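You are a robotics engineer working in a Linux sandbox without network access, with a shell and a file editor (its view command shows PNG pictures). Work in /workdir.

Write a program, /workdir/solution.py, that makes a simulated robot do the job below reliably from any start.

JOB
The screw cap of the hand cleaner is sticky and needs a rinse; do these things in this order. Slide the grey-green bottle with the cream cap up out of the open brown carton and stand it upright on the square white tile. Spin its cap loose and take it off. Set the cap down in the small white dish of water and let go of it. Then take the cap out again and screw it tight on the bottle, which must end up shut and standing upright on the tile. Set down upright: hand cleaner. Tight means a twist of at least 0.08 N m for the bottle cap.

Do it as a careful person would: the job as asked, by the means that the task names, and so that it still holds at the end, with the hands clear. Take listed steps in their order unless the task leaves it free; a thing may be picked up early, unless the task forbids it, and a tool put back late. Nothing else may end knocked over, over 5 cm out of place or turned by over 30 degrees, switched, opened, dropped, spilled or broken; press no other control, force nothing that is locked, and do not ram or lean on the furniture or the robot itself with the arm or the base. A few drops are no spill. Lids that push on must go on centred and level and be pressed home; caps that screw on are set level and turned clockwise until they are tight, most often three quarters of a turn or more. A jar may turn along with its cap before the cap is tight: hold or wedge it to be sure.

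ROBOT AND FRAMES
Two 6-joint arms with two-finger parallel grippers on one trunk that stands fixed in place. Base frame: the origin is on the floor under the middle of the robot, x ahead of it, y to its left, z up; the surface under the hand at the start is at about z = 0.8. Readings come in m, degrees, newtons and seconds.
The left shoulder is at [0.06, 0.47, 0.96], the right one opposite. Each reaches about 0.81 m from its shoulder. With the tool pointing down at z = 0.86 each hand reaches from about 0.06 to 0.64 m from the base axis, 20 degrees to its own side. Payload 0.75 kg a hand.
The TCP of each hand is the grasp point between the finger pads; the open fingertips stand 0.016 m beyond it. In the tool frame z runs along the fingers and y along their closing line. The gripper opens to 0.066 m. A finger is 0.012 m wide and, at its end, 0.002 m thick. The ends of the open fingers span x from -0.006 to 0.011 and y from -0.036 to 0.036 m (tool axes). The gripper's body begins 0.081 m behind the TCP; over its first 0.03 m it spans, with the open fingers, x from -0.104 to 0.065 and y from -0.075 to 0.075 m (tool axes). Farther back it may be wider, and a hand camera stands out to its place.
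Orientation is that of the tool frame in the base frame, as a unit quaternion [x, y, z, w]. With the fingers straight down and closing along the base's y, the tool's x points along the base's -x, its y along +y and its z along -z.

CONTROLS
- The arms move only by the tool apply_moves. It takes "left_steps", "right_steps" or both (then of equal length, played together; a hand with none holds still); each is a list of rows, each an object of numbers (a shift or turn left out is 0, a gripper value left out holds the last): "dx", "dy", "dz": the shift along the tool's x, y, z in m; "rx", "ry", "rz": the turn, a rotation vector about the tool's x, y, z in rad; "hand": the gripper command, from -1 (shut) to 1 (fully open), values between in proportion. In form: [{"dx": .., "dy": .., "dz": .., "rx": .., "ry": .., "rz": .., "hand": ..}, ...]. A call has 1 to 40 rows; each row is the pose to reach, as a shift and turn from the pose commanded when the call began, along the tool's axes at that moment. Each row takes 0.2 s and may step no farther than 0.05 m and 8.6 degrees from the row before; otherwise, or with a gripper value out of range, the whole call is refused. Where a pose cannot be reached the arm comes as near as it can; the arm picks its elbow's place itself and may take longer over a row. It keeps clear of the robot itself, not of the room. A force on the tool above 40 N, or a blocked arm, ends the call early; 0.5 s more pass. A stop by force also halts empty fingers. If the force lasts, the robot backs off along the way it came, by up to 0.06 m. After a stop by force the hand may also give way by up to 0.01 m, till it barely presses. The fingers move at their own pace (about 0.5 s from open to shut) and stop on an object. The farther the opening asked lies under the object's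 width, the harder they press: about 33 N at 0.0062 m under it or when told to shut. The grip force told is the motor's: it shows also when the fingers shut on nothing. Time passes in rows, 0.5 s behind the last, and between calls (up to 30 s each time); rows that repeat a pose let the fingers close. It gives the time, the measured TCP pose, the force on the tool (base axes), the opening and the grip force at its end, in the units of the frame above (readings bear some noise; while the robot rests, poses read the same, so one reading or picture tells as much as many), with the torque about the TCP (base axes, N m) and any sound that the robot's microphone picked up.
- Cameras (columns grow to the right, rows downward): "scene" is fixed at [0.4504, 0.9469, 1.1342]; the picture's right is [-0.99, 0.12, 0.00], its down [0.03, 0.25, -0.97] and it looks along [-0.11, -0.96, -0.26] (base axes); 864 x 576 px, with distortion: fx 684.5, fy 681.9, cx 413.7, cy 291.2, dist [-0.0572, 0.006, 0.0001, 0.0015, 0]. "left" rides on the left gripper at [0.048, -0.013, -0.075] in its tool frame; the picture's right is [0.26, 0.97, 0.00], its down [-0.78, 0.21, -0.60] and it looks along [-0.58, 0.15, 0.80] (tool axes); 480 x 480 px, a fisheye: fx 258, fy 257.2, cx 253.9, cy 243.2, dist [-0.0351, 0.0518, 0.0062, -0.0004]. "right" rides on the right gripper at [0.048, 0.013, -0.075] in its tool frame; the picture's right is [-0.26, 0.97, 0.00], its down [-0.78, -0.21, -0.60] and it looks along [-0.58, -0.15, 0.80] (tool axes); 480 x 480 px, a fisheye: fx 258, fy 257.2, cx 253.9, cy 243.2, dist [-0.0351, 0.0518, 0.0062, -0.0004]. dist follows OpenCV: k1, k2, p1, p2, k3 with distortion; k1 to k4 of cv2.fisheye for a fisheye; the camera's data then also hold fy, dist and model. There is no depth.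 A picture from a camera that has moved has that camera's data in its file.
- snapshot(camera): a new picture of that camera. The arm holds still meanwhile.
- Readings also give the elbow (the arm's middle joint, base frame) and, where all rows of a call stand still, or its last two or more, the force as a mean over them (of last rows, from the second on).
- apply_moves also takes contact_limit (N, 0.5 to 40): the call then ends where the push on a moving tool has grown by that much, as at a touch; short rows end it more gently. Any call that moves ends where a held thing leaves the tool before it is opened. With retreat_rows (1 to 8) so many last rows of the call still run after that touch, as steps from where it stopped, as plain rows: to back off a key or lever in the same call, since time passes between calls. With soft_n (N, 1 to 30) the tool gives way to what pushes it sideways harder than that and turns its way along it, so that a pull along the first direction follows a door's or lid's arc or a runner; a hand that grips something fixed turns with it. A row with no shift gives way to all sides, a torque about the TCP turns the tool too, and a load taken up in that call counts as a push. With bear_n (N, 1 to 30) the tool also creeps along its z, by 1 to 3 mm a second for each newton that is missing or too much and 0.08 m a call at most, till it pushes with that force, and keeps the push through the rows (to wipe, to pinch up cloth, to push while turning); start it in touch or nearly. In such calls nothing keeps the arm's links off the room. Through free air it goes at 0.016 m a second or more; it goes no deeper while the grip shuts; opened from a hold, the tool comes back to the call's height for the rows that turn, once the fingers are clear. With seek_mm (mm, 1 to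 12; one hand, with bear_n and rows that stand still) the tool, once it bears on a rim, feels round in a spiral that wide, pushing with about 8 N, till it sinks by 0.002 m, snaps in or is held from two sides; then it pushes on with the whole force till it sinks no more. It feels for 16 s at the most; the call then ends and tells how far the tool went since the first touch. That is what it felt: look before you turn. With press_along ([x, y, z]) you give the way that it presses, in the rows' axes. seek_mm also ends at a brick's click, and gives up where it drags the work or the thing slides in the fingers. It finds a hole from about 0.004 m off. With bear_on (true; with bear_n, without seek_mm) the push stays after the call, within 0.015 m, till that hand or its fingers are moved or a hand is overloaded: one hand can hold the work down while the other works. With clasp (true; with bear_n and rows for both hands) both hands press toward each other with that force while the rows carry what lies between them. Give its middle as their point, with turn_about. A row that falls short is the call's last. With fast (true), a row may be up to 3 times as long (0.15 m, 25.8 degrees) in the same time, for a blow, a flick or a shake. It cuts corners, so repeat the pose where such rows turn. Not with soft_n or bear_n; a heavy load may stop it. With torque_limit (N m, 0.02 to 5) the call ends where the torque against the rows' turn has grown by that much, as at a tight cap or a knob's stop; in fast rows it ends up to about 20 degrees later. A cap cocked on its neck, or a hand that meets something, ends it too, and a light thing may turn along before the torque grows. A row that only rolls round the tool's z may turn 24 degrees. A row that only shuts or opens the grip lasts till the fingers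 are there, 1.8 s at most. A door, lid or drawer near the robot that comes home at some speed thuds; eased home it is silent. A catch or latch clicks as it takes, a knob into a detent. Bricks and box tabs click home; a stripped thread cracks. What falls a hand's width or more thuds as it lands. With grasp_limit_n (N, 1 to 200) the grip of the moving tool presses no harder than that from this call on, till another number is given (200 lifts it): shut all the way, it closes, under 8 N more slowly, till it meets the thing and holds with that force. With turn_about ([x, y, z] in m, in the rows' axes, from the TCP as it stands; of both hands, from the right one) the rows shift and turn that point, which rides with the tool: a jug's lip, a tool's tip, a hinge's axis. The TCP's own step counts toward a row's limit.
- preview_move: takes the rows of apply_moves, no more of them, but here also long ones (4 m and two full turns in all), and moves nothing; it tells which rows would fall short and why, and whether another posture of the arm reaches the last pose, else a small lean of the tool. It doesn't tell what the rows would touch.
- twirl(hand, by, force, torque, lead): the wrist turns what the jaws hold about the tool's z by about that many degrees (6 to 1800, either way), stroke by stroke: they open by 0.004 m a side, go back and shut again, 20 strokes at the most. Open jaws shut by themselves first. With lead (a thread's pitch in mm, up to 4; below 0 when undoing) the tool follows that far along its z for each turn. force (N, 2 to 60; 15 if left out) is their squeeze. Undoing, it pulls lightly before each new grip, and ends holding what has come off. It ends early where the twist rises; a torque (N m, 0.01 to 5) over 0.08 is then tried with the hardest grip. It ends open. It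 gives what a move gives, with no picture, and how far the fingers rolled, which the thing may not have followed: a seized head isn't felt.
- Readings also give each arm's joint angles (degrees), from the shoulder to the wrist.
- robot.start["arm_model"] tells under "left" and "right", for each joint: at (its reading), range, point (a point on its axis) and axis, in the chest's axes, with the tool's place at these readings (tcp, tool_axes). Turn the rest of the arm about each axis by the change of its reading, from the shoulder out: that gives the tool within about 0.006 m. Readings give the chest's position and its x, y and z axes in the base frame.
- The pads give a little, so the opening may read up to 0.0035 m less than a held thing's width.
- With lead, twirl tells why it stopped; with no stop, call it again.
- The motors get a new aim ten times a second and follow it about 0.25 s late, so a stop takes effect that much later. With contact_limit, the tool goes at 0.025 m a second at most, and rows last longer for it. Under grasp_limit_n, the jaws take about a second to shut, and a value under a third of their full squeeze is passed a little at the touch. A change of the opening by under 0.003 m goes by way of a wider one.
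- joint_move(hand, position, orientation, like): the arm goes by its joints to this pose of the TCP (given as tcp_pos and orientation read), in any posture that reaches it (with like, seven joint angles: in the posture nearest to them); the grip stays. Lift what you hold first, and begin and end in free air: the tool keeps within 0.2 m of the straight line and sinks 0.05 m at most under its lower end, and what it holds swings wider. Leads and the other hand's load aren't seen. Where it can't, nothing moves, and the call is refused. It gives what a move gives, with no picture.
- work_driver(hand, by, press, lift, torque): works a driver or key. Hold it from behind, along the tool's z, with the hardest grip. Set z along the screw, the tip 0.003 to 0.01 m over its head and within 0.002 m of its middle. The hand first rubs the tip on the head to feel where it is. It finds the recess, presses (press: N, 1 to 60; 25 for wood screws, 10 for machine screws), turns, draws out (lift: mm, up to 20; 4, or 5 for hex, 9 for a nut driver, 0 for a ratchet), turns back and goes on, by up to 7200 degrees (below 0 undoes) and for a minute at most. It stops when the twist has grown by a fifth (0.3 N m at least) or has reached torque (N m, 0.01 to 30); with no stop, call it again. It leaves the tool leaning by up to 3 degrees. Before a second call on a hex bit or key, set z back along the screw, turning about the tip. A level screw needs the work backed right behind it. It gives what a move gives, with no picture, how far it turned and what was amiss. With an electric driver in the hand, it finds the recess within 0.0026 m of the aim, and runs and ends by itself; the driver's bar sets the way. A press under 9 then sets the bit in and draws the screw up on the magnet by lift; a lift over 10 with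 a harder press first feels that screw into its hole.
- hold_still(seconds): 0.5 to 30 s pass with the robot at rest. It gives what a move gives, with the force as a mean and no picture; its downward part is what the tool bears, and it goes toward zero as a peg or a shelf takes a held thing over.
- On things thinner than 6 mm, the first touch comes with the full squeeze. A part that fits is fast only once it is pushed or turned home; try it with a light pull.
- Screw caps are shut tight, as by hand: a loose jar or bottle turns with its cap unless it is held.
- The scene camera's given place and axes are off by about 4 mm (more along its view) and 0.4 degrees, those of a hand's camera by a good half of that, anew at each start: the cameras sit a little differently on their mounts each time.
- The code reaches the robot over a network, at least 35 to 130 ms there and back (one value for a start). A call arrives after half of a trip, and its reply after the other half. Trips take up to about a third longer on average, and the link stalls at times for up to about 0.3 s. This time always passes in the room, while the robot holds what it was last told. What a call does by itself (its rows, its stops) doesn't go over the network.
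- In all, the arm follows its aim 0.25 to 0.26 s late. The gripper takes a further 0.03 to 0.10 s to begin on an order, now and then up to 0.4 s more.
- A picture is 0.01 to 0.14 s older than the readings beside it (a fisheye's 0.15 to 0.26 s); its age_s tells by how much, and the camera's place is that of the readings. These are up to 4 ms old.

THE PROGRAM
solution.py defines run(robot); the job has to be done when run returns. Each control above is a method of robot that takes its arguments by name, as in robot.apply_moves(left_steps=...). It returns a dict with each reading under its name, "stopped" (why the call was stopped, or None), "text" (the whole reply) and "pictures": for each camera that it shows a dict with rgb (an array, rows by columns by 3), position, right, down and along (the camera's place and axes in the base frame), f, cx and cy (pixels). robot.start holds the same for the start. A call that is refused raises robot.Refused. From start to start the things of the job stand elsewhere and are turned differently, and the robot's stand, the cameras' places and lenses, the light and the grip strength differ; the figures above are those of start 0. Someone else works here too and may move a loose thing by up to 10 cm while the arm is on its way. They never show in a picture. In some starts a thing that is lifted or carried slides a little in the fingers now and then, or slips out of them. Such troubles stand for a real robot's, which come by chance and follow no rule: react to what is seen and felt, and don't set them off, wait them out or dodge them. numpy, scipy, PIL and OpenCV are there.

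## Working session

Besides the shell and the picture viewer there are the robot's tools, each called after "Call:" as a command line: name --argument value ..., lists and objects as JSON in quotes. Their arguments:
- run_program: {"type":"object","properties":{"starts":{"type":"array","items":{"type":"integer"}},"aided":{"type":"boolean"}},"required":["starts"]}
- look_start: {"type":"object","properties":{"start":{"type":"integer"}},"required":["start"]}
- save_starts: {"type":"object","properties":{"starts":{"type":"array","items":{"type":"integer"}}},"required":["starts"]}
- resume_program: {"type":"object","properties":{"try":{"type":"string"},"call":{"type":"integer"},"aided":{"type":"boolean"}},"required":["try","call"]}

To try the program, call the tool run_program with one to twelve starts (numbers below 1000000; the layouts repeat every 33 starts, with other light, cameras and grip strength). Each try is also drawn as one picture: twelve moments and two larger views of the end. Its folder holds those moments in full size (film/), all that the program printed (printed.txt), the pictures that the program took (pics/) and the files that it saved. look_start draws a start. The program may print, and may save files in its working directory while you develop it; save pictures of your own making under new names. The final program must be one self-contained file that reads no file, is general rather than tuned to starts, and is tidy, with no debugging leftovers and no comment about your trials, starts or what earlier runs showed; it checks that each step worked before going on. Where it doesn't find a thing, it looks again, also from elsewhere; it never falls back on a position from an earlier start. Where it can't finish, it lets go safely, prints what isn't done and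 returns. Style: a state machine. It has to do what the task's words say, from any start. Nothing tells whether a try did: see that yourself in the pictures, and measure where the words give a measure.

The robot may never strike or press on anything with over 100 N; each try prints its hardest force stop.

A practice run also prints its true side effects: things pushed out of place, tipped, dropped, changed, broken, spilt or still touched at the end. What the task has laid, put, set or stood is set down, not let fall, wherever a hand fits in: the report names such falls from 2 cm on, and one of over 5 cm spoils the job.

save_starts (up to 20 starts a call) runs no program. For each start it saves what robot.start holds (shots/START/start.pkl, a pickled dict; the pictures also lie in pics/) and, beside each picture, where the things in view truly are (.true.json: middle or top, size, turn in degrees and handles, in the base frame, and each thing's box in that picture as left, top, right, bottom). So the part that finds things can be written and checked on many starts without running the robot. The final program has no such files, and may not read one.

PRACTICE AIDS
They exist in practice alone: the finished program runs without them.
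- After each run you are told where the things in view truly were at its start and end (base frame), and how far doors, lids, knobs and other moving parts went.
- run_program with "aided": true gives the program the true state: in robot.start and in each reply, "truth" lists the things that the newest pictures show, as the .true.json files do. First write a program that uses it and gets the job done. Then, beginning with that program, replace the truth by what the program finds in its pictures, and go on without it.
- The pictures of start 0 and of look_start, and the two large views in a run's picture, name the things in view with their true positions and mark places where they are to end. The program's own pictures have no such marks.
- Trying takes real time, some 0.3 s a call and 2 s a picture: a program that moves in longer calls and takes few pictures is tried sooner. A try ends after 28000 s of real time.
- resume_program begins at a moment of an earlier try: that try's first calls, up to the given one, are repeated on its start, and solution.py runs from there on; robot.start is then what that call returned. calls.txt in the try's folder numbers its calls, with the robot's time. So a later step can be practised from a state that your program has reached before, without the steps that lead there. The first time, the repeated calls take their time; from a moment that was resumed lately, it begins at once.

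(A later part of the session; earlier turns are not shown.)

```bash
cd /workdir/dev; cat p3_job.py
```

```text
TABLE, TILE_TOP, CARTON_RIM, CAP_HEIGHT, CAP_OVER_FOOT, CAP_OVER_DISH_FOOT = 0.8, 0.806, 0.885, 0.937, 0.132, 0.0115
WORK_AREA = (0.28, -0.28), (0.7, 0.56)
SCENE = [("scene", None, 0, 0)]
POSTS = {"left": [("left", (0.33, 0.33, 1.15), -50, 28), ("left", (0.38, 0.3, 1.2), -70, 25)],
         "right": [("right", (0.28, -0.18, 1.15), 58, 35), ("right", (0.3, -0.1, 1.2), 62, 25)]}
LOOKOUTS = [("left", (0.36, 0.26, 1.1), -8, 18), ("left", (0.34, 0.14, 1.1), -25, 18),
            ("left", (0.33, 0.37, 1.06), 10, 12)]
SIDE_GRASP, TOP_GRASP, DISH_GRASP = np.array([[0.005, 0.0, 0.009], [0.0008, 0.0, 0.013], [0.0025, 0.0, 0.012]])
SIDEWAYS = np.array([0.004, 0.004, 0.0004])
OPEN, AJAR, WIDER, NARROW, SHUT = 1.0, 0.6, 0.2, -0.04, -1.0
LONG, SHORT, LIGHT, HARD = 72, 28, 5, 12.5
LIFT, LOW_LIFT, HOVER, ON_TILE, PATIENCE = 0.105, 0.03, 0.022, 0.038, 12
GRIPPER_BLOCKS = [((-0.027, 0, 0.027), (-0.05, 0.05), (-0.05,)),
                  ((-0.02, 0.02), (-0.075, -0.05, -0.025, 0.025, 0.05, 0.075), (-0.07, -0.095)),
                  ((0.04, 0.063), (-0.025, 0.0), (-0.07, -0.092)),
                  ((-0.06, -0.08, -0.1, -0.122), (-0.025, 0.025), (-0.09, -0.13))]
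GRIPPER = np.array([(x, y, z) for xs, ys, zs in GRIPPER_BLOCKS for x in xs for y in ys for z in zs])


class Job:
    """The state machine: each state is a method that returns the next one."""

    def __init__(self, robot):
        self.link = Link(robot)
        self.arms = {side: Arm(self.link, side) for side in ("left", "right")}
        self.arm = self.arms["left"]
        # Progress; the cap is "tight", "loose" or "off".
        self.cap_state, self.freed, self.stood, self.rinsed = "tight", False, False, False
        self.setbacks, self.failed, self.push = 0, None, HARD
        # Things as last seen. The bottle's place is that of its tight cap; a level turns UP into the seen vertical.
        self.bottle = self.cap = self.dish = self.tile = self.tile_rot = None
        self.level = self.low_level = np.eye(3)
        # The bottle's carry: the shift that is due, the place it is to reach and how high it goes.
        self.errand = self.spot = self.lift = None
        # A fallen bottle's place and frame, and the grip to take it with.
        self.fallen = None
        # The load: its shape, its place and axis in the tool's frame, and the tool pose at which it has support.
        self.load = self.held = self.held_axis = self.rest = None
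        # For work at the table's height: the tool frame, the place to wait at, the cabinet's points.
        self.low_frame = self.porch = self.walls = None
        # For twisting: the readings' error per degree, where the bottle is to stay, what a tight and a loose cap read.
        self.skew, self.station, self.tight_gap, self.idle_twist = np.zeros(6), None, 0.0, 0.0

    # Seeing

    def view(self, arm=None):
        arm = arm or self.arm
        picture = Picture(self.link.snapshot(arm.side), arm.mount)
        for side in (1, -1):
            picture.hide((FINGER + [0, arm.read("width") / 2, 0]) * [1, side, 1] @ arm.rot.T + arm.pos)
        if self.load is CAP and arm is self.arm:
            picture.hide(CAP_HULL @ align(UP, arm.rot @ self.held_axis).T + self.carried)
        return picture

    def visit(self, side, place, heading, lean):
        arm, frame = self.arms[side], tool_axes(heading, lean)
        if np.linalg.norm(arm.pos - place) > 0.02 or np.linalg.norm(rotvec(arm.rot @ frame.T)) > 0.1:
            arm.travel(np.array(place), frame, step=0.03, grip=SHUT if self.load and arm is self.arm else OPEN)
        return arm

    def withdraw(self):
        for side in ("right", "left"):
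            self.visit(*POSTS[side][0])

    def views(self, viewpoints):
        for viewpoint in viewpoints:
            yield Picture(self.link.snapshot("scene")) if viewpoint in SCENE else self.view(self.visit(*viewpoint))

    def track(self, picture, shape, pos, rot, shift, tilt, least=0.35):
        """The pose of a thing that lies close to where it is expected."""
        pos, rot, score = locate(picture, shape, pos, rot, shift, tilt, draws=600 if np.max(shift) < 0.005 else 3000)
        DEV.see(self, picture, shape, pos, rot, score)  #dev
        require(score > least, "lost sight of what the hand works on")
        return pos, rot

    def scan(self, picture, shape, height, least, near=None):
        """The pose of a thing anywhere in the work area or round a place; None if it does not show."""
        low, high = WORK_AREA if near is None else (near[:2] - 0.12, near[:2] + 0.12)
        if shape is TILE:
            picture.hide_carton()
        pos, rot, score = search(picture, shape, (*low, height), high)
        DEV.see(self, picture, shape, pos, rot, score, 'scan')  #dev
        return (pos, rot) if score > least else None

    @property
    def bottle_shape(self):
        return BOTTLE if self.cap_state == "tight" else BODY

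    def spot_bottle(self):
        found = self.scan(self.view(), self.bottle_shape, CAP_HEIGHT, 0.52, self.bottle)
        require(found, "the bottle is not where it was")
        self.bottle, self.level = found[0], align(UP, found[1][:, 2])

    def see_parts(self, shift=0.003, gap=None):
        """The cap's offset from its tight place on the bottle; with a gap, both are known to share an axis."""
        load, self.load = self.load, None
        picture, self.load = self.view(), load
        if gap is not None:
            self.bottle, rot = self.track(picture, capped(gap), self.bottle, self.level, shift, 500 * shift)
            self.level, self.cap = align(UP, rot[:, 2]), self.bottle + gap * rot[:, 2]
        rot = align(UP, self.arm.rot @ self.held_axis) if load is CAP else self.level
        self.cap, rot = self.track(picture, CAP, self.cap, rot, 0.003, 0.3)
        picture.hide(CAP_HULL @ rot.T + self.cap)
        self.bottle, _ = self.track(picture, BODY, self.bottle, self.level, shift, 0.3)
        say('  gap', (self.cap - self.bottle) @ self.level * 1000)  #dev
        return (self.cap - self.bottle) @ self.level

    def spot_low(self, shape, height, least, name):
        """Looks for a thing on the table, looks again from a porch near it and notes what stands round it."""
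        arm = self.arm
        sightings = (self.scan(picture, shape, height, least) for picture in self.views(LOOKOUTS + SCENE))
        found = next(filter(None, sightings), None)
        require(found, f"cannot find the {name}")
        arm.travel(self.porch_of(found[0]), tool_axes(arm.azimuth(found[0]), 30))
        picture = self.view()
        found = self.scan(picture, shape, height, least, found[0])
        require(found, f"the {name} is not where it was")
        place, swing = found[0], spin(arm.azimuth(found[0]) - arm.azimuth(self.bottle))
        self.porch, self.low_level = self.porch_of(place), swing @ self.level @ swing.T
        normal = (found[1] if shape is DISH else self.low_level)[:, 2]
        walls = picture.ground(pixels_of(picture.cabinet()), place, normal) - place
        self.walls = walls[np.abs(np.linalg.norm(walls, axis=1) - 0.14) < 0.1, :2]
        return place

    # Hand

    @property
    def up(self):
        return self.level[:, 2]

    @property
    def carried(self):
        return self.arm.pos + self.arm.rot @ self.held

    def in_hand(self, point):
        return self.arm.rot.T @ (point - self.arm.pos)

    def holding(self):
        return 0.018 < self.arm.read("width") < 0.028

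    def check_load(self):
        require(self.holding(), f"the {'cap' if self.load is CAP else 'bottle'} slipped out of the fingers")

    def take(self, load, centre, up):
        """Shuts the fingers and notes how the load lies in them and where it can be put back."""
        self.held, self.held_axis = self.in_hand(centre) * [1, 0, 1], up @ self.arm.rot
        self.arm.grip(SHUT)
        require(self.holding(), "the fingers missed the cap")
        self.load, self.rest = load, (self.arm.pos, self.arm.rot)

    def let_go(self, opening):
        self.arm.grip(opening)
        self.load = None

    def free_hand(self):
        """Opens the fingers; near the table only as far as it takes to let go, since they may be in the dish."""
        width = self.arm.read("width") + 0.006 * (self.arm.read("grip_force") > 3)
        self.let_go(np.interp(width, [0.032, 0.066], [NARROW, OPEN]) if self.arm.pos[2] < 0.9 else OPEN)

    def put_back(self):
        """Takes the load to where it last had support."""
        arm, (place, frame) = self.arm, self.rest
        if np.linalg.norm((arm.pos - place)[:2]) > 0.025:
            height = max(arm.pos[2], 1.0)
            arm.move(np.r_[arm.pos[:2], height], arm.rot)
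            arm.travel(np.r_[place[:2], height], frame)
        arm.move(place, frame, step=0.008)

    def set_down(self, spot, frame):
        """Lowers the bottle until it sinks no more, and lets go."""
        arm = self.arm
        for rise in (0.012, 0.003, -0.003, -0.009, -0.015, -0.021):
            before = arm.pos[2]
            arm.move(spot - frame @ self.held + rise * UP, frame, step=0.008)
            say('  down', rise * 1000, (self.carried - spot) * 1000, np.array(arm.read('wrist_force')))  #dev
            self.check_load()
            if rise < 0 and before - arm.pos[2] < 0.003:
                break
        self.let_go(OPEN)

    def back_off(self):
        """Leaves the work along the fingers, then inward and up."""
        arm = self.arm
        if arm.pos[2] < 1.0:
            arm.settle(arm.pos - 0.04 * arm.rot[:, 2], arm.rot, tol=0.008, tries=2, step=0.012)
            inward = arm.inward(arm.pos) * np.clip(arm.distance(arm.pos) - 0.33, 0, 0.09)
            arm.move(arm.pos + inward + max(1.01 - arm.pos[2], 0) * UP, arm.rot)

    def over(self, cap, roll=0.0):
        """The most upright tool frame that reaches the cap from above; if rolled, through a whole stroke."""
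        reach = np.interp(abs(roll), [0, LONG / 2], [REACH, LOADED_REACH])
        for lean in range(40):
            frame = self.level @ tool_axes(self.arm.azimuth(cap) + roll, lean)
            if self.arm.stretch(cap - frame @ TOP_GRASP, frame) < reach:
                break
        return frame

    def beside(self, cap, goal):
        """A leaning tool frame that can carry the bottle to the goal, turned aside so that the wrist stays bent."""
        arm = self.arm
        for lean in range(40, 79):
            frames = [self.level @ tool_axes(arm.azimuth(place) + arm.sign * aside, lean)
                      for place, aside in ((cap, 15), (goal, 25))]
            if max(arm.stretch(place + LIFT * self.up - frame @ SIDE_GRASP, frame)
                   for place, frame in zip((cap, goal), frames)) < LOADED_REACH - 0.01:
                break
        return frames[0]

    def swing(self, cap, axis, turned, lean):
        """Places of the cap and tool frames on a fallen bottle's way up, for a grip turned and leaned so far on it."""
        foot, fall, poses = cap - CAP_OVER_FOOT * axis, rotvec(align(UP, axis)), []
        azimuth = self.arm.azimuth(foot)
        yaw = np.copysign(30, wrap(turned - azimuth)) - wrap(turned - azimuth)
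        for share in np.linspace(0, 1, 6):
            rot = spin(share ** 3 * yaw) @ turn((1 - share) * fall)
            rise = 0.031 * (np.hypot(*rot[:2, 2]) - np.hypot(*axis[:2])) + 0.008 * share
            poses.append((foot + rise * UP + CAP_OVER_FOOT * rot[:, 2], rot @ tool_axes(turned, lean)))
        return poses

    def choose_swing(self, cap, axis, carton):
        """The best grip on a fallen bottle that is in reach and clear of table and carton, with its cost; or None."""
        arm, grips = self.arm, []
        for grip in [(turned, lean) for turned in range(0, 360, 10) for lean in range(30, 91, 5)]:
            poses = self.swing(cap, axis, *grip)
            stretch = max(arm.stretch(place - frame @ SIDE_GRASP, frame) for place, frame in poses)
            roll = abs(wrap(heading_of(poses[0][1]) - arm.azimuth(cap)))
            body = cap + (GRIPPER - SIDE_GRASP) @ poses[0][1].T
            low, lowest = body[body[:, 2] < CARTON_RIM + 0.01, :2], body[:, 2].min()
            room = np.linalg.norm(low[:, None] - carton[:, :2], axis=2).min(initial=1)
            if stretch < REACH + 0.012 and roll < 162 and lowest > TABLE + 0.03 and room > 0.012:
                strain = 4 * max(stretch - LOADED_REACH, 0) + max(CARTON_RIM + 0.015 - lowest, 0)
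                grips.append((strain + 1e-4 * roll + 3e-4 * abs(grip[1] - 50), grip))
        say('  swing', arm.side, len(grips), min(grips, default=None))  #dev
        return min(grips, default=None)

    def porch_of(self, place):
        return np.r_[place[:2], 1.0] + 0.09 * self.arm.inward(place)

    def room(self, place, frame):
        """The hand's clearance at a low place from the bottle, the cabinet and the end of its reach; 3 cm is plenty."""
        body = (GRIPPER - self.held) @ frame.T
        to_bottle = np.linalg.norm(body[:, :2] + (place - self.bottle)[:2], axis=1).min() - 0.035
        to_walls = np.linalg.norm(body[:, None, :2] - self.walls, axis=2).min(initial=1)
        to_reach = 0.03 + 2 * (REACH - self.arm.stretch(place + 0.085 * UP, frame))
        return min(0.03, to_bottle, to_walls, to_reach)

    def cap_upright(self, place, roll, tip):
        """The tool frame, rolled so far from the arm's heading, that holds the cap upright but for an outward tip."""
        down = tool_axes(0, 0)
        upright = align(down @ self.held_axis, UP) @ down
        return spin(self.arm.azimuth(place)) @ turn([0, -np.radians(tip), 0]) @ spin(roll) @ upright

    def choose_low_frame(self, place):
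        """Picks a roll and a tip that leave the hand room and slant it enough to reach the bottle; gives the room."""
        needed = angle_between(-self.over(self.bottle + 0.028 * UP)[:, 2], self.up) - 5

        def merit(option):
            (roll, tip), frame = option, self.cap_upright(place, *option)
            room, slant = self.room(place, frame), angle_between(-frame[:, 2], UP)
            return (room + 2 * min(room - 0.016, 0) + 2 * min(room - 0.008, 0) - 2e-5 * abs(roll) - 2e-3 * tip
                    - 4e-3 * max(tip - 12, 0) - 1e-3 * max(slant - 12, 0) - 5e-3 * max(needed - slant, 0))

        choice = max(((roll, tip) for roll in range(-160, 161, 5) for tip in range(0, 21, 4)), key=merit)
        self.low_frame = self.low_level @ self.cap_upright(place, *choice)
        say('  room', choice, self.room(place, self.cap_upright(place, *choice)) * 1000, len(self.walls), 'slant', angle_between(-self.low_frame[:, 2], UP), 'needed', needed)  #dev
        return self.room(place, self.cap_upright(place, *choice))

    def centre_on_cap(self, rise, roll, first_shift=0.003):
        """Brings the open fingers round the cap on the bottle; gives how far it stands above its tight place."""
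        for shift in [first_shift] + [0.003] * 4:
            frame = self.over(self.bottle + rise * UP, roll)
            self.arm.settle(self.cap - frame @ TOP_GRASP, frame, tol=0.0013, tries=3, swing=8, grip=AJAR)
< truncated lines 274-430 >
... arm.stretch(arm.pos, arm.rot) * 1000)  #dev
            spot[:2] = (self.carried + miss)[:2]
            if np.linalg.norm(miss) < 0.012:
                break
        self.set_down(spot, frame)
        self.stood = True
        self.back_off()
        return self.survey

    def find_fallen(self):
        """Each hand in reach looks at the bottle from near by; the one that sees and grips it best is to right it."""
        self.withdraw()
        pictures = self.views(SCENE + POSTS["left"] + POSTS["right"])
        sightings = (search_fallen(picture, *WORK_AREA) for picture in pictures)
        found = next((fit for fit in sightings if fit[2] > 0.62), None)
        require(found, "cannot find the bottle")
        middle, offers = found[0] - 0.067 * found[1][:, 2], []
        say('  far', found[0] * 1000, found[1][:, 2] * 100, found[2], DEV.state())  #dev
        for self.arm in [arm for arm in self.arms.values() if arm.distance(middle) < 0.72]:
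            self.withdraw()
            self.arm.travel(self.porch_of(middle) + 0.03 * UP, tool_axes(self.arm.azimuth(middle), 25))
            picture = self.view()
            if self.scan(picture, BOTTLE, CAP_HEIGHT, 0.68, middle):
                return self.survey
            centre, rot, score = search_fallen(picture, middle[:2] - 0.1, middle[:2] + 0.1)
            DEV.see(self, picture, WHOLE_BOTTLE, centre, rot, score, 'near')  #dev
            carton = picture.ground(pixels_of(picture.carton() & picture.free), CARTON_RIM * UP, UP)
            choice = score > 0.6 and self.choose_swing(centre, rot[:, 2], carton)
            if choice:
                offers.append((score - choice[0], self.arm, (centre, rot, choice[1])))
        self.withdraw()
        require(offers, "the bottle lies where no hand can take it")
        _, self.arm, self.fallen = max(offers, key=lambda offer: offer[0])
        return self.right_bottle

    def right_bottle(self):
        """Takes a bottle that leans or lies by its cap and swings it upright over its foot."""
        arm, (centre, rot, grip) = self.arm, self.fallen
        frame = self.swing(centre, rot[:, 2], *grip)[0][1]
        arm.travel(np.r_[(centre - 0.1 * frame[:, 2])[:2], 1.0], frame, grip=AJAR)
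        for back, shift, tilt in [(0.09, 0.012, 6), (0.04, 0.006, 4), (0.015, 0.004, 2)] + [(0, 0.003, 2)] * 3:
            frame = self.swing(centre, rot[:, 2], *grip)[0][1]
            arm.settle(centre - frame @ (SIDE_GRASP + [0, 0, back]), frame, tries=2, step=0.012)
            centre, rot = self.track(self.view(), WHOLE_BOTTLE, centre, rot, shift, tilt, 0.4)
            if not back and np.linalg.norm((self.in_hand(centre) - SIDE_GRASP) * [1, 0.5, 0.7]) < 0.002:
                break
        self.take(BOTTLE, centre, rot[:, 2])
        self.stood = self.freed = False
        for place, frame in self.swing(centre, rot[:, 2], *grip)[1:]:
            arm.move(place - frame @ self.held, frame)
            self.link.snapshot('scene'); say(DEV.state(), (self.carried - place) * 1000, arm.read('joint angles'), arm.read('width') * 1000)  #dev
            self.check_load()
        self.set_down(place - 0.008 * UP, frame)
        self.back_off()
        return self.survey

    def face_bottle(self):
        """Comes over the bottle with the left hand and sees whether the cap is on it."""
        arm = self.arm
        for rise, shift, tilt in [(0.08, 0, 0), (0.04, 0.006, 2)] + [(0.015, 0.004, 1)] * (self.cap_state == "tight"):
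            frame = self.over(self.bottle + rise * self.up)
            goal = self.bottle + rise * self.up - frame @ TOP_GRASP
            arm.travel(goal, frame)
            arm.settle(goal, frame, tries=1)
            if not shift:
                self.spot_bottle()
                continue
            picture = self.view()
            self.bottle, rot = self.track(picture, self.bottle_shape, self.bottle, self.level, shift, tilt, 0.5)
            self.level = align(UP, rot[:, 2])
        if self.load:
            return self.seat_cap if self.rinsed else self.find_dish
        top, shoulder = (picture.warmth(self.bottle + spots @ self.level.T) for spots in (CAP_SPOTS, SHOULDER_SPOTS))
        say('  warmth', top, shoulder)  #dev
        if self.cap_state != "tight":
            self.cap_state = "loose" if top - shoulder > 0.05 else "off"
        self.cap = self.bottle + 0.002 * (self.cap_state == "loose") * self.up
        return self.find_cap if self.cap_state == "off" else self.spin_down if self.rinsed else self.unscrew

    def unscrew(self):
        """Short hard strokes break the cap loose, long light ones spin it up the thread."""
        gap, free = 0, 0
        self.gauge_skew(LONG)
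        for count in range(24):
            hard = gap < 0.0008 and count % 4 < 2
            sweep = SHORT if hard else LONG
            gap = self.centre_on_cap(0.004, -sweep / 2)
            if self.cap_state == "tight":
                self.cap_state, self.tight_gap = "loose", np.clip(gap, -0.0003, 0.0003)
            gap -= self.tight_gap
            self.stroke(sweep)
            free += gap > 0.0023 and not hard
            if free == 2:
                return self.lift_cap
        raise Trouble("the cap does not come loose")

    def lift_cap(self):
        arm = self.arm
        self.centre_on_cap(0.016, 0, 0.005)
        self.take(BOTTLE, self.cap, self.up)
        arm.move(arm.pos + 0.012 * self.up, arm.rot, step=0.005)
        require(self.holding(), "the cap slipped out of the fingers")
        self.cap = self.carried
        require(self.see_parts(0.006)[2] > 0.007, "the cap did not come off")
        self.load, self.cap_state, self.held = CAP, "off", self.in_hand(self.cap)
        frame = self.over(self.bottle + 0.05 * UP)
        arm.move(self.bottle + 0.05 * UP - frame @ self.held, frame)
        return self.seat_cap if self.rinsed else self.find_dish

    def find_dish(self):
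        self.dish = self.spot_low(DISH, TABLE, 0.65, "dish")
        self.choose_low_frame(self.dish)
        self.arm.travel(self.porch, self.low_frame)
        return self.dip_cap

    def dip_cap(self):
        arm, frame, up = self.arm, self.low_frame, self.low_level[:, 2]
        tipped = frame @ self.held_axis - up
        landing = (CAP_OVER_DISH_FOOT + 0.011 * np.linalg.norm(tipped)) * up + 0.012 * tipped
        for rise, shy, shift, least in ((0.075, 0.015, 0.012, 0.55), (0.035, 0, 0.005, 0.45), (0.01, 0, 0.004, 0.35)):
            goal = self.dish + landing + rise * up + shy * arm.inward(self.dish) - frame @ self.held
            arm.move(goal, frame, step=0.012)
            arm.settle(goal, frame, tol=0.0015, tries=2)
            self.check_load()
            self.dish, _ = self.track(self.view(), DISH, self.dish, self.low_level, shift, 0.7, least)
        self.rest = self.dish + landing - 0.001 * up - frame @ self.held, frame
        arm.move(*self.rest, step=0.004)
        self.check_load()
        self.cap = self.carried - 0.012 * tipped - ((self.carried - self.dish) @ up - CAP_OVER_DISH_FOOT) * up
        say('  dipped', (self.carried - self.dish) * 1000, np.array(arm.read('wrist_force')), arm.read('width') * 1000)  #dev
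        self.let_go(NARROW)
        arm.move(arm.pos + 0.04 * up, frame, step=0.008)
        self.cap, _ = self.track(self.view(), CAP_TOP, self.cap, self.low_level, SIDEWAYS, 0.3)
        self.rinsed = True
        return self.fetch_cap

    def find_cap(self):
        """Comes over a cap that got away."""
        arm = self.arm
        self.cap = self.spot_low(CAP_TOP, TABLE + 0.01, 0.82, "cap")
        self.held, self.held_axis = DISH_GRASP, -UP
        require(self.choose_low_frame(self.cap) > 0.002, "the hand has no room to pick up the cap")
        arm.travel(self.porch, self.low_frame, grip=NARROW)
        for rise, shy, shift in ((0.09, 0.03, 0.012), (0.05, 0.008, 0.006)):
            goal = self.cap + rise * UP + shy * arm.inward(self.cap) - self.low_frame @ DISH_GRASP
            arm.settle(goal, self.low_frame, tol=0.002, tries=2, step=0.012)
            self.cap, _ = self.track(self.view(), CAP_TOP, self.cap, self.low_level, shift, 0.3, 0.5)
        return self.fetch_cap

    def fetch_cap(self):
        """The fingers pass the cap's top opened wider than the dish's floor would let them."""
        arm, frame, up = self.arm, self.low_frame, self.low_level[:, 2]
        clearance = 0.008 * np.radians(angle_between(-frame[:, 2], up))

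        def hover(rise, grip, tries):
            arm.settle(self.cap + rise * up - frame @ DISH_GRASP, frame, tries=tries, grip=grip)
            self.cap, _ = self.track(self.view(), CAP_TOP, self.cap, self.low_level, SIDEWAYS, 0.3)
            return self.in_hand(self.cap + rise * up) - DISH_GRASP

        for _ in range(5):
            if abs(hover(0.022, WIDER, 3)[1]) < 0.002 and hover(0.006, WIDER, 1)[2] < 0.003:
                break
        for _ in range(3):
            if np.linalg.norm(hover(clearance, NARROW, 2) * [1, 0.6, 0.7]) < 0.002:
                break
        require(self.in_hand(self.cap)[2] < DISH_GRASP[2] + 0.007, "the fingers do not get round the cap")
        self.take(CAP, self.cap, unit(up - (up @ arm.rot[:, 1]) * arm.rot[:, 1]))
        arm.move(arm.pos + 0.075 * up, frame, step=0.008)
        self.check_load()
        arm.move(self.porch, frame, step=0.012)
        self.check_load()
        return self.face_bottle if self.rinsed else self.find_dish

    def seat_cap(self):
        """Centres the cap just over the neck and lowers it; each new try allows for how it drifted on the way down."""
        arm = self.arm
        frames = [self.level @ self.cap_upright(self.bottle, roll, tip)
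                  for tip in (0, 2.5, 5) for roll in (0, 50, -50, 100, -100, 150, -150)]
        frame = min(frames, key=lambda frame: max(arm.stretch(self.bottle + 0.028 * UP, frame), REACH))
        high = align(frame[:, 2], self.over(self.bottle + 0.045 * UP)[:, 2]) @ frame
        arm.travel(self.bottle + 0.045 * UP - high @ self.held, high)
        say('  slant', angle_between(-frame[:, 2], UP), 'stretch', arm.stretch(self.bottle + 0.028 * UP, frame) * 1000)  #dev
        drift = -0.0005 * arm.inward(self.bottle)[:2]

        def look(shift=0.003):
            self.check_load()
            self.cap = self.carried
            gap = self.see_parts(shift)
            self.held = self.in_hand(self.cap)
            return gap

        def hover(rise, shift):
            arm.settle(self.bottle + self.level @ np.r_[-drift, rise] - frame @ self.held, frame, tol=0.0006, tries=3)
            return look(shift)

        hover(0.026, 0.008)
        for highest in (0.0046, 0.0046, 0.0046, 0.006, 0.007):
            hover(0.017, 0.005)
            for _ in range(6):
                above = hover(0.0105, 0.003)
                if np.linalg.norm(above[:2] + drift) < 0.0009:
                    break
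            arm.trim(arm.pos + (0.0015 - above[2]) * self.up, arm.rot, step=0.003)
            below = look()
            sunk = below[2] < 0.0034
            if below[2] < highest and np.linalg.norm(below[:2]) < (0.0022 if sunk else 0.001):
                self.let_go(AJAR)
                self.cap_state, frame = "loose", self.over(self.bottle + 0.03 * UP)
                arm.move(arm.pos + 0.015 * self.up, arm.rot, step=0.008)
                arm.travel(self.cap + 0.02 * self.up - frame @ TOP_GRASP, frame)
                return self.spin_down
            say('  seat missed')  #dev
            drift = np.clip(0.7 * (below - above)[:2], -0.002, 0.002)
        raise Trouble("the cap does not go onto the neck")

    def spin_down(self):
        """Long light strokes, until the cap is twice seen at the foot of the thread."""
        twists, home = [], 0
        self.gauge_skew(-LONG)
        for _ in range(11):
            gap = self.centre_on_cap(0.004, LONG / 2) - self.tight_gap
            if gap > 0.0045:
                self.count_setback("the cap sits askew on the neck")
                return self.lift_cap
            twists.append(self.stroke(-LONG))
            home += gap < 0.0007
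            if home == 2:
                self.idle_twist = np.median(twists)
                return self.tighten
        self.count_setback("the cap does not screw down")
        return self.unscrew

    def tighten(self):
        """Short hard strokes, until the twist has risen well over the idle one or the cap has long ceased to sink."""
        gaps, firm, self.push = [], 0, HARD
        for _ in range(5):
            gaps.append(self.centre_on_cap(0.004, SHORT / 2) - self.tight_gap)
            firm += self.stroke(-SHORT) - self.idle_twist > 0.11
            if firm == 3:
                break
        require(np.mean(gaps) < 0.0008, "the cap is not down on the bottle")
        self.cap_state = "tight"
        self.let_go(OPEN)
        self.back_off()
        return self.survey

    def recover(self):
        """Frees the hand, unless it has the cap, and starts over; a bottle that was missed may have fallen."""
        for arm in self.arms.values():
            arm.lag[:] = 0
        if self.load is BOTTLE and self.holding():
            self.put_back()
        if self.load is not CAP or not self.holding():
            self.free_hand()
        self.back_off()
        missed = self.failed in (self.survey, self.pick_bottle, self.face_bottle)
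        return self.find_fallen if missed and self.cap_state == "tight" else self.survey

    def give_up(self):
        if self.load and self.holding():
            self.put_back()
        self.free_hand()
        self.back_off()

    def setback(self, state, trouble):
        self.failed, self.setbacks = state, self.setbacks + 1
        print(f"Setback: {trouble}.")
        say('SETBACK', trouble, traceback.format_exc() if not isinstance(trouble, Trouble) else ''); self.link.snapshot('scene'); self.link.snapshot(self.arm.side); say(DEV.state())  #dev
        return self.recover if self.setbacks <= PATIENCE else self.give_up if self.setbacks <= PATIENCE + 2 else None

    def report(self):
        steps = {"standing the bottle on the tile": self.stood, "rinsing the cap": self.rinsed,
                 "shutting the bottle": self.cap_state == "tight"}
        missing = [step for step, done in steps.items() if not done]
        if missing:
            print(f"Not done: {', '.join(missing)}.")
        else:
            print("The cap is rinsed and tight, and the bottle stands on the tile.")


def run(robot):
    job = Job(robot)
    DEV.truth(robot.start)  #dev
    state = job.prepare
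    while state:
        try:
            say('==', state.__name__, job.arm.side, job.link.reading['time'])  #dev
            state = state()
        except (Trouble, robot.Refused, ValueError) as trouble:
            state = job.setback(state, trouble)
        except Exception: say(traceback.format_exc()); print(traceback.format_exc()); state = None  #dev
    job.report()
    DEV.save()  #dev
```

```bash
cd /workdir/dev; sed -n 268,435p p3_job.py
```

```text
    def centre_on_cap(self, rise, roll, first_shift=0.003):
        """Brings the open fingers round the cap on the bottle; gives how far it stands above its tight place."""
        for shift in [first_shift] + [0.003] * 4:
            frame = self.over(self.bottle + rise * UP, roll)
            self.arm.settle(self.cap - frame @ TOP_GRASP, frame, tol=0.0013, tries=3, swing=8, grip=AJAR)
            gap = self.see_parts(shift, np.clip((self.cap - self.bottle) @ self.up, 0, 0.007))[2]
            if np.linalg.norm((self.in_hand(self.cap) - TOP_GRASP) * [0.9, 1, 1]) < 0.0022:
                break
        return gap

    def gauge_skew(self, sweep):
        """Finds how the readings' error changes as the hand swings round the cap: shift and tilt per degree."""
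        ends = []
        for roll in (sweep / 2, -sweep / 2):
            self.centre_on_cap(0.004, roll, 0.006)
            ends.append(np.r_[self.bottle, rotvec(self.level)])
        self.skew, self.station = (ends[0] - ends[1]) / sweep, np.mean(ends, axis=0)[:3]
        say('  skew', self.skew[:3] * 72000, np.degrees(self.skew[3:]) * 72)  #dev

    def stroke(self, sweep):
        """Grips the cap, presses the bottle down and twists, steering against its walk; gives the twist felt.

        Short strokes press hard: each one harder than the last, unless the fingers slid down the cap.
        """
        arm, hard = self.arm, abs(sweep) == SHORT
        push = self.push if hard else LIGHT + (sweep < 0)
        arm.anchor()
        centre, frame = self.cap, arm.rot
        start = centre - frame @ (self.in_hand(centre) * [1, 0, 1])
        walked = (self.bottle + sweep / 2 * self.skew[:3] - self.station) * [1, 1, 0]
        steer = -unit(walked) * min(0.3 * np.linalg.norm(walked), 0.002)

        def at(share):
            skew = share * sweep * self.skew
            swing = turn(skew[3:]) @ spin(share * sweep, self.up)
            return centre + skew[:3] + share * steer + swing @ (start - centre), swing @ frame

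        arm.play([(*at(0), share, SHUT) for share in (0, 0, 0, 0, 0.25, 0.5, 0.75, 1, 1, 1)], push)
        require(self.holding(), "the fingers missed the cap")
        f0 = np.array(arm.read('wrist_force')); p0 = arm.pos - start; DEV.peek(self, 'pressed')  #dev
        arm.play([(*at(min(k / 9, 1)), 1, SHUT) for k in range(1, 13)], push)
        twist, slid = np.sign(sweep) * arm.rot[:, 2] @ arm.read("ft_torque"), (at(1)[0] - arm.pos) @ self.up
        if hard:
            self.push = np.clip(push + np.interp(slid, [0.001, 0.006], [1.5, -1.5]), 10, 18)
        say('  twisted', sweep, push, twist, np.array(arm.read('wrist_force')).round(), p0 * 1000, (arm.pos - at(1)[0]) * 1000, round(angle_between(-frame[:, 2], self.up))); DEV.peek(self, 'turned')  #dev
        arm.play([(*at(1), share, SHUT) for share in (0.66, 0.33, 0)] + [(*at(1), 0, AJAR)] * 3, push)
        return twist

    def inset(self):
        """The place on the tile, from its middle, that brings a far bottle nearer to the twisting arm."""
        left = self.arms["left"]
        wish = left.inward(self.tile) * max(left.distance(self.tile) - 0.51, 0) * (not self.rinsed)
        return self.tile_rot @ np.clip(wish @ self.tile_rot, -0.025, 0.025) * [1, 1, 0]

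    def off_spot(self, picture, centre, rot, rise=0.0):
        """Where the bottle's foot is from the tile's middle, given how high over the tile it is."""
        level = align(UP, self.tile_rot[:, 2])
        eye, foot = ((point - self.tile) @ level for point in (picture.eye, centre - CAP_OVER_FOOT * rot[:, 2]))
        return (eye + (foot - eye) * (eye[2] - rise) / (eye[2] - foot[2])) * [1, 1, 0]

    def miss(self, rise):
        """How far the hovering bottle is from its place on the tile, as the idle hand or the scene camera sees it."""
        side, place, _, _ = POSTS["right" if self.arm.side == "left" else "left"][0]
        bearing = np.degrees(np.arctan2(*(self.carried - place)[1::-1]))
        for picture in self.views([(side, place, bearing + 8 * self.arm.sign, 38)] + SCENE):
            centre, rot, score = locate(picture, WHOLE_BODY, self.carried, np.eye(3), 0.02, 3, draws=5000)
            DEV.see(self, picture, WHOLE_BODY, centre, rot, score)  #dev
            picture.hide(BOTTLE_HULL @ rot.T + centre)
            tile = score > 0.55 and self.scan(picture, TILE, TILE_TOP, 0.6, self.tile)
            if tile:
                self.tile, self.tile_rot = tile
                return self.inset() - self.off_spot(picture, centre, rot, rise)
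        return np.zeros(3)

    def count_setback(self, complaint):
        """Notes a step that has to be done over."""
        require(self.setbacks < PATIENCE, complaint)
        self.setbacks += 1
        say('AGAIN', complaint)  #dev

    # States

    def prepare(self):
        for side, arm in self.arms.items():
            if not arm.calibrate(self.link.robot.start["pictures"][side]):
                self.visit(*POSTS[side][0]).calibrate(self.link.snapshot(side))
        return self.survey

    def survey(self):
        """With both hands drawn back, sees where the bottle stands and picks the step that is due."""
        near, far = (POSTS[side] for side in (("left", "right") if self.freed and not self.load else ("right", "left")))
        self.withdraw()
        viewpoints = [near[0], far[0], near[1], far[1], near[0], far[0], *SCENE]
        for picture, least in zip(self.views(viewpoints), [0.7] * 3 + [0.6] * 4):
            bottle = self.scan(picture, WHOLE_BODY if self.freed else BOTTLE, CAP_HEIGHT, 0.58)
            if bottle:
                picture.hide(BOTTLE_HULL @ bottle[1].T + bottle[0])
                tile = self.scan(picture, TILE, TILE_TOP, least)
                if tile:
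                    break
        else:
            raise Trouble("cannot find the bottle and the tile")
        self.withdraw()
        (self.tile, self.tile_rot), self.bottle, self.level = tile, np.r_[bottle[0][:2], CAP_HEIGHT], np.eye(3)
        foot = self.off_spot(picture, *bottle)
        say('  off tile', np.abs(foot @ self.tile_rot)[:2].max() * 1000, foot * 1000, 'true', DEV.off_tile())  #dev
        self.stood &= np.abs(foot @ self.tile_rot)[:2].max() < ON_TILE and np.linalg.norm(foot - self.inset()) < ON_TILE
        if not self.stood and self.cap_state == "tight":
            self.errand = self.inset() - foot
            ends = self.bottle, self.bottle + self.errand
            self.arm = min(self.arms.values(), key=lambda arm: max(map(arm.distance, ends)))
            if self.freed:
                self.count_setback("the bottle does not come to stand on the tile")
            return self.pick_bottle
        self.arm = self.arms["left"]
        return None if self.rinsed and self.cap_state == "tight" else self.face_bottle

    def pick_bottle(self):
        arm, self.spot = self.arm, self.bottle + self.errand
        approach = [(0.15, 0.03, 0, 0), (0.06, 0.005, 0.008, 2), (0.015, 0, 0.005, 1)] + [(0, 0, 0.004, 1)] * 4
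        for back, rise, shift, tilt in approach:
            frame = self.beside(self.bottle, np.r_[self.spot[:2], self.bottle[2]])
            goal = self.bottle - frame @ (SIDE_GRASP + [0, 0, back]) + rise * UP
            arm.travel(goal, frame, grip=OPEN)
            arm.settle(goal, frame, tries=1 if back else 3)
            if not shift:
                self.spot_bottle()
                continue
            self.bottle, rot = self.track(self.view(), BOTTLE, self.bottle, self.level, shift, tilt, 0.52)
            self.level = align(UP, rot[:, 2])
            if not back and np.linalg.norm((self.in_hand(self.bottle) - SIDE_GRASP) * [1, 0.5, 0.7]) < 0.002:
                break
        self.take(BOTTLE, self.bottle, self.up)
        return self.lift_bottle

    def lift_bottle(self):
        arm, (start, frame) = self.arm, self.rest
        self.lift, self.stood = LOW_LIFT if self.freed else LIFT, False
        inward = arm.inward(start) * np.clip(arm.stretch(start + self.lift * self.up, frame) - LOADED_REACH, 0, 0.014)
        for share in (0.33, 1):
            arm.move(start + share * (self.lift * self.up + inward), frame, step=0.012)
            say('  lift', arm.read('width') * 1000, (arm.pos - start) * 1000, arm.stretch(arm.pos, arm.rot) * 1000)  #dev
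            self.check_load()
        centre, rot = self.track(self.view(), BOTTLE, self.carried, self.level, 0.004, 2, 0.5)
        self.held, self.held_axis = self.in_hand(centre), rot[:, 2] @ arm.rot
        require((centre - self.bottle) @ self.up > self.lift - 0.015, "the bottle did not come up")
        return self.stand_bottle

    def stand_bottle(self):
        """The first carry is guided from outside; a later one shifts the bottle by what the survey saw."""
        arm, guided = self.arm, not self.freed
        spot = np.r_[(self.spot if guided else self.bottle + self.errand)[:2], self.bottle[2] + 0.002]
        upright = align(arm.rot @ self.held_axis, self.up) @ arm.rot
        frame = spin(arm.azimuth(spot) + arm.sign * 25 - heading_of(upright)) @ upright
        arm.move(spot - frame @ self.held + self.lift * UP, frame)
        self.check_load()
        self.rest, self.freed = (spot - frame @ self.held, frame), True
        for _ in range(3 * guided):
            arm.move(spot - frame @ self.held + HOVER * UP, frame)
            self.check_load()
            miss = self.miss(self.carried[2] - spot[2])
            say('  miss', miss * 1000, 'true', 'tile' in DEV.T and (np.subtract(DEV.T['tile']['centre'], DEV.T['bottle']['centre']) + self.inset()) * 1000, 'stretch', arm.stretch(arm.pos, arm.rot) * 1000)  #dev
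            spot[:2] = (self.carried + miss)[:2]
            if np.linalg.norm(miss) < 0.012:
                break
        self.set_down(spot, frame)
        self.stood = True
```

```bash
cd /workdir/dev; cat pv.py; cat calls.py; ls ../runs/052_start62026 ../runs/052_start62026/film; cut -c1-150 ../runs/052_start62026/calls.txt | sed -n 1,12p
```

```text
import sys,os
from util import *
def load(run,i):
    D=f'/workdir/runs/{run}'; snaps=[int(l.split()[0]) for l in open(D+'/calls.txt') if 'snapshot' in l]
    f=[f for f in sorted(glob.glob(D+'/pics/*.png'),key=lambda f:int(os.path.basename(f).split('_')[0])) if '/000_' not in f][snaps.index(i)]; return cv2.imread(f)[:,:,::-1].copy()
ims=[]
for a in sys.argv[1:]:
    if '_' in a: run=a; continue
    im=load(run,int(a)); im=cv2.resize(im,(480,480*im.shape[0]//im.shape[1])); im=np.pad(im,((0,480-im.shape[0]),(0,0),(0,0))); cv2.putText(im,a,(5,20),0,0.6,(0,255,0),2); ims.append(im)
grid(ims,4,'/workdir/v/a.jpg')
import pickle,json,glob,sys,numpy as np
exec(''.join(open(f'/workdir/dev/{f}').read() for f in ('p0_head.py','p1_vision.py','p2_arm.py')).replace('DEV.','#'))
np.set_printoptions(suppress=True,precision=1,linewidth=220)
class R: pass
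r=R(); r.start=pickle.load(open(f'/workdir/shots/0/start.pkl','rb')); L=Link(r); arm=Arm(L,'left')
log=pickle.load(open(f'/workdir/runs/{sys.argv[1]}/log.pkl','rb'))[0]
for n,name,rd in log:
    if int(sys.argv[2])<=n<=int(sys.argv[3]):
        if 'left_tcp_pos' in rd:
            L.reading=rd; print(n,f"t{rd['time']:.1f}",arm.pos*1000,f'str {arm.stretch(arm.pos,arm.rot):.3f} F',np.array(rd['left_wrist_force']).round(),'q',arm.joints,f"w{rd['left_width']*1000:.1f}",(rd['stopped'] or '')[:60])
        else: print(n,name,{k:(np.array(t['centre'])*1000).round().astype(int).tolist()+[t['tilt']] for k,t in rd['truth'].items() if k in sys.argv[4:]})
../runs/052_start62026:
calls.txt
film
film.png
pics
printed.txt
solution.py

../runs/052_start62026/film:
00_0s.png
01_39s.png
02_81s.png
03_117s.png
04_168s.png
05_231s.png
06_283s.png
07_380s.png
08_474s.png
09_540s.png
10_572s.png
11_607s.png
1 5.2 s apply_moves
2 8.6 s apply_moves
3 8.7 s snapshot
4 16.9 s apply_moves
5 18.7 s apply_moves
6 18.8 s snapshot
7 22.4 s apply_moves
8 24.2 s apply_moves
9 24.3 s snapshot
10 26.6 s apply_moves
11 28.4 s apply_moves
12 28.5 s snapshot
```

View /workdir/runs/052_start62026/film.png

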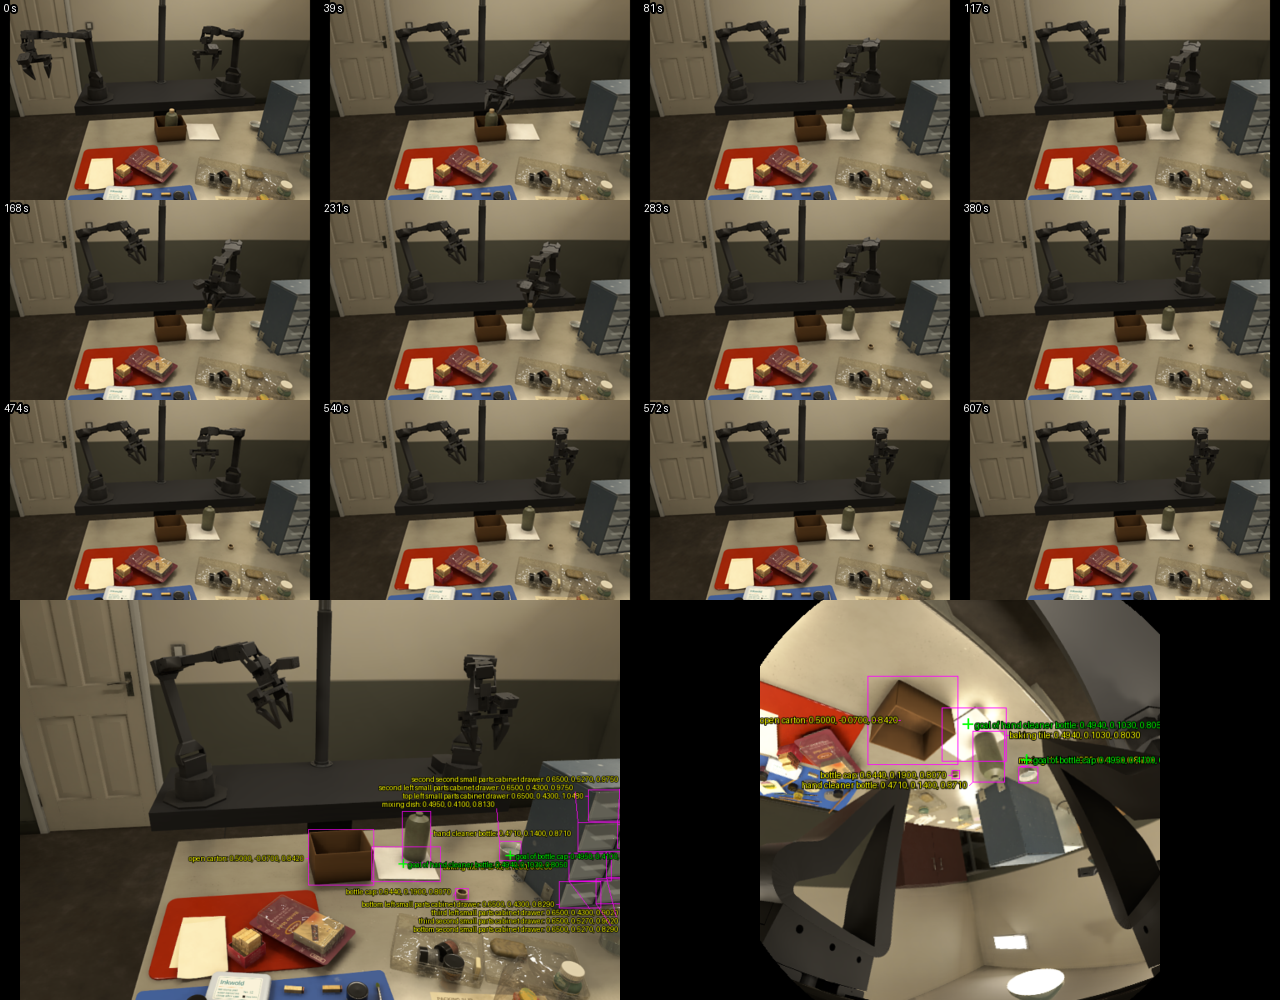

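```bash
cd /workdir/dev; awk '{printf "%s:%s:%s ", $1,$2,substr($4,1,1)}' ../runs/052_start62026/calls.txt | fold -w 200 | head -30
```

```text
1:5.2:a 2:8.6:a 3:8.7:s 4:16.9:a 5:18.7:a 6:18.8:s 7:22.4:a 8:24.2:a 9:24.3:s 10:26.6:a 11:28.4:a 12:28.5:s 13:30.5:a 14:32.3:a 15:33.7:a 16:35.1:a 17:35.2:s 18:37.2:a 19:39.0:a 20:40.4:a 21:41.9:a 22
:42.0:s 23:43.5:a 24:43.6:s 25:45.3:a 26:47.0:a 27:49.6:a 28:49.7:s 29:52.8:a 30:55.3:a 31:57.1:a 32:57.2:s 33:58.0:s 34:59.8:a 35:61.2:a 36:62.6:a 37:64.1:a 38:66.3:a 39:68.3:a 40:70.1:a 41:73.3:a 42
:73.5:s 43:80.6:a 44:82.4:a 45:82.5:s 46:85.2:a 47:86.7:a 48:86.8:s 49:88.8:a 50:90.2:a 51:90.3:s 52:92.9:a 53:94.3:a 54:94.4:s 55:96.1:a 56:96.2:s 57:99.3:a 58:100.7:a 59:100.9:s 60:102.6:a 61:104.1:
a 62:105.5:a 63:105.6:s 64:107.2:a 65:107.4:s 66:109.6:a 67:111.0:a 68:111.1:s 69:114.0:a 70:117.0:a 71:119.0:a 72:121.2:a 73:122.7:a 74:124.1:a 75:124.2:s 76:127.0:a 77:130.1:a 78:132.1:a 79:134.5:a 
80:135.9:a 81:137.4:a 82:137.5:s 83:140.3:a 84:143.3:a 85:145.4:a 86:148.4:a 87:149.9:a 88:151.3:a 89:151.4:s 90:153.0:a 91:154.5:a 92:155.9:a 93:156.0:s 94:159.1:a 95:162.1:a 96:164.1:a 97:167.6:a 98
:169.0:a 99:170.4:a 100:170.5:s 101:173.4:a 102:176.4:a 103:178.4:a 104:181.9:a 105:183.3:a 106:183.4:s 107:186.2:a 108:189.3:a 109:191.3:a 110:194.5:a 111:195.9:a 112:196.1:s 113:197.7:a 114:199.1:a 
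115:200.9:a 116:201.1:s 117:204.1:a 118:207.2:a 119:209.2:a 120:212.2:a 121:214.0:a 122:215.5:a 123:215.6:s 124:218.4:a 125:221.5:a 126:223.5:a 127:225.9:a 128:227.3:a 129:227.5:s 130:229.2:a 131:231.
3:a 132:231.4:s 133:233.5:a 134:234.9:a 135:237.1:a 136:238.9:a 137:241.0:a 138:243.8:a 139:243.9:s 140:251.4:a 141:252.9:a 142:253.0:s 143:255.2:a 144:256.6:a 145:256.8:s 146:259.8:a 147:259.9:s 148:
263.1:a 149:263.3:s 150:267.1:a 151:267.2:s 152:268.1:s 153:270.3:a 154:273.9:a 155:274.0:s 156:280.8:a 157:282.6:a 158:282.7:s 159:285.2:a 160:286.6:a 161:286.8:s 162:289.7:a 163:289.8:s 164:293.0:a 
165:293.1:s 166:297.0:a 167:297.1:s 168:297.9:s 169:300.0:a 170:303.6:a 171:303.7:s 172:310.6:a 173:312.2:a 174:312.3:s 175:314.9:a 176:316.3:a 177:316.4:s 178:319.4:a 179:319.5:s 180:322.8:a 181:322.
9:s 182:326.7:a 183:326.8:s 184:327.6:s 185:329.8:a 186:333.5:a 187:333.6:s 188:340.2:a 189:342.0:a 190:342.1:s 191:344.8:a 192:346.2:a 193:346.3:s 194:349.3:a 195:349.4:s 196:352.7:a 197:352.9:s 198:
356.8:a 199:356.9:s 200:357.8:s 201:360.0:a 202:363.6:a 203:363.8:s 204:370.9:a 205:372.3:a 206:372.4:s 207:375.0:a 208:376.4:a 209:376.5:s 210:379.5:a 211:379.6:s 212:383.0:a 213:383.1:s 214:387.0:a 
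215:387.1:s 216:387.9:s 217:390.1:a 218:393.8:a 219:393.9:s 220:400.7:a 221:402.6:a 222:402.7:s 223:405.3:a 224:406.8:a 225:406.9:s 226:409.8:a 227:409.9:s 228:413.2:a 229:413.3:s 230:417.2:a 231:417.
3:s 232:418.2:s 233:420.4:a 234:424.0:a 235:424.1:s 236:431.2:a 237:433.0:a 238:433.1:s 239:435.9:a 240:437.3:a 241:437.4:s 242:440.3:a 243:440.4:s 244:443.8:a 245:443.9:s 246:447.8:a 247:447.9:s 248:
448.9:s 249:451.2:a 250:454.8:a 251:454.9:s 252:462.0:a 253:463.5:a 254:463.6:s 255:466.2:a 256:468.0:a 257:468.1:s 258:470.7:a 259:470.8:s 260:474.1:a 261:474.2:s 262:478.3:a 263:478.4:s 264:479.3:s 
265:481.6:a 266:485.2:a 267:485.3:s 268:492.4:a 269:493.8:a 270:493.9:s 271:496.6:a 272:498.4:a 273:498.6:s 274:501.2:a 275:501.3:s 276:504.7:a 277:504.8:s 278:508.8:a 279:508.9:s 280:509.9:s 281:512.
2:a 282:515.9:a 283:516.0:s 284:523.5:a 285:525.3:a 286:525.4:s 287:528.1:a 288:529.6:a 289:529.7:s 290:532.7:a 291:532.8:s 292:536.2:a 293:536.3:s 294:540.2:a 295:540.3:s 296:541.2:s 297:543.5:a 298:
547.2:a 299:547.3:s 300:554.8:a 301:556.3:a 302:556.4:s 303:559.1:a 304:560.9:a 305:561.0:s 306:563.6:a 307:563.7:s 308:567.1:a 309:567.2:s 310:571.4:a 311:571.5:s 312:572.5:s 313:574.9:a 314:578.5:a 
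315:578.6:s 316:586.1:a 317:588.0:a 318:588.1:s 319:590.8:a 320:592.4:a 321:592.5:s 322:595.5:a 323:595.6:s 324:599.0:a 325:599.1:s 326:603.1:a 327:603.2:s 328:604.1:s 329:606.6:a 
```

```bash
cd /workdir/dev; python pv.py 052_start62026 100 106 112 116 123 129 132 139 145 147 149 151
```

```text
(no output)
```

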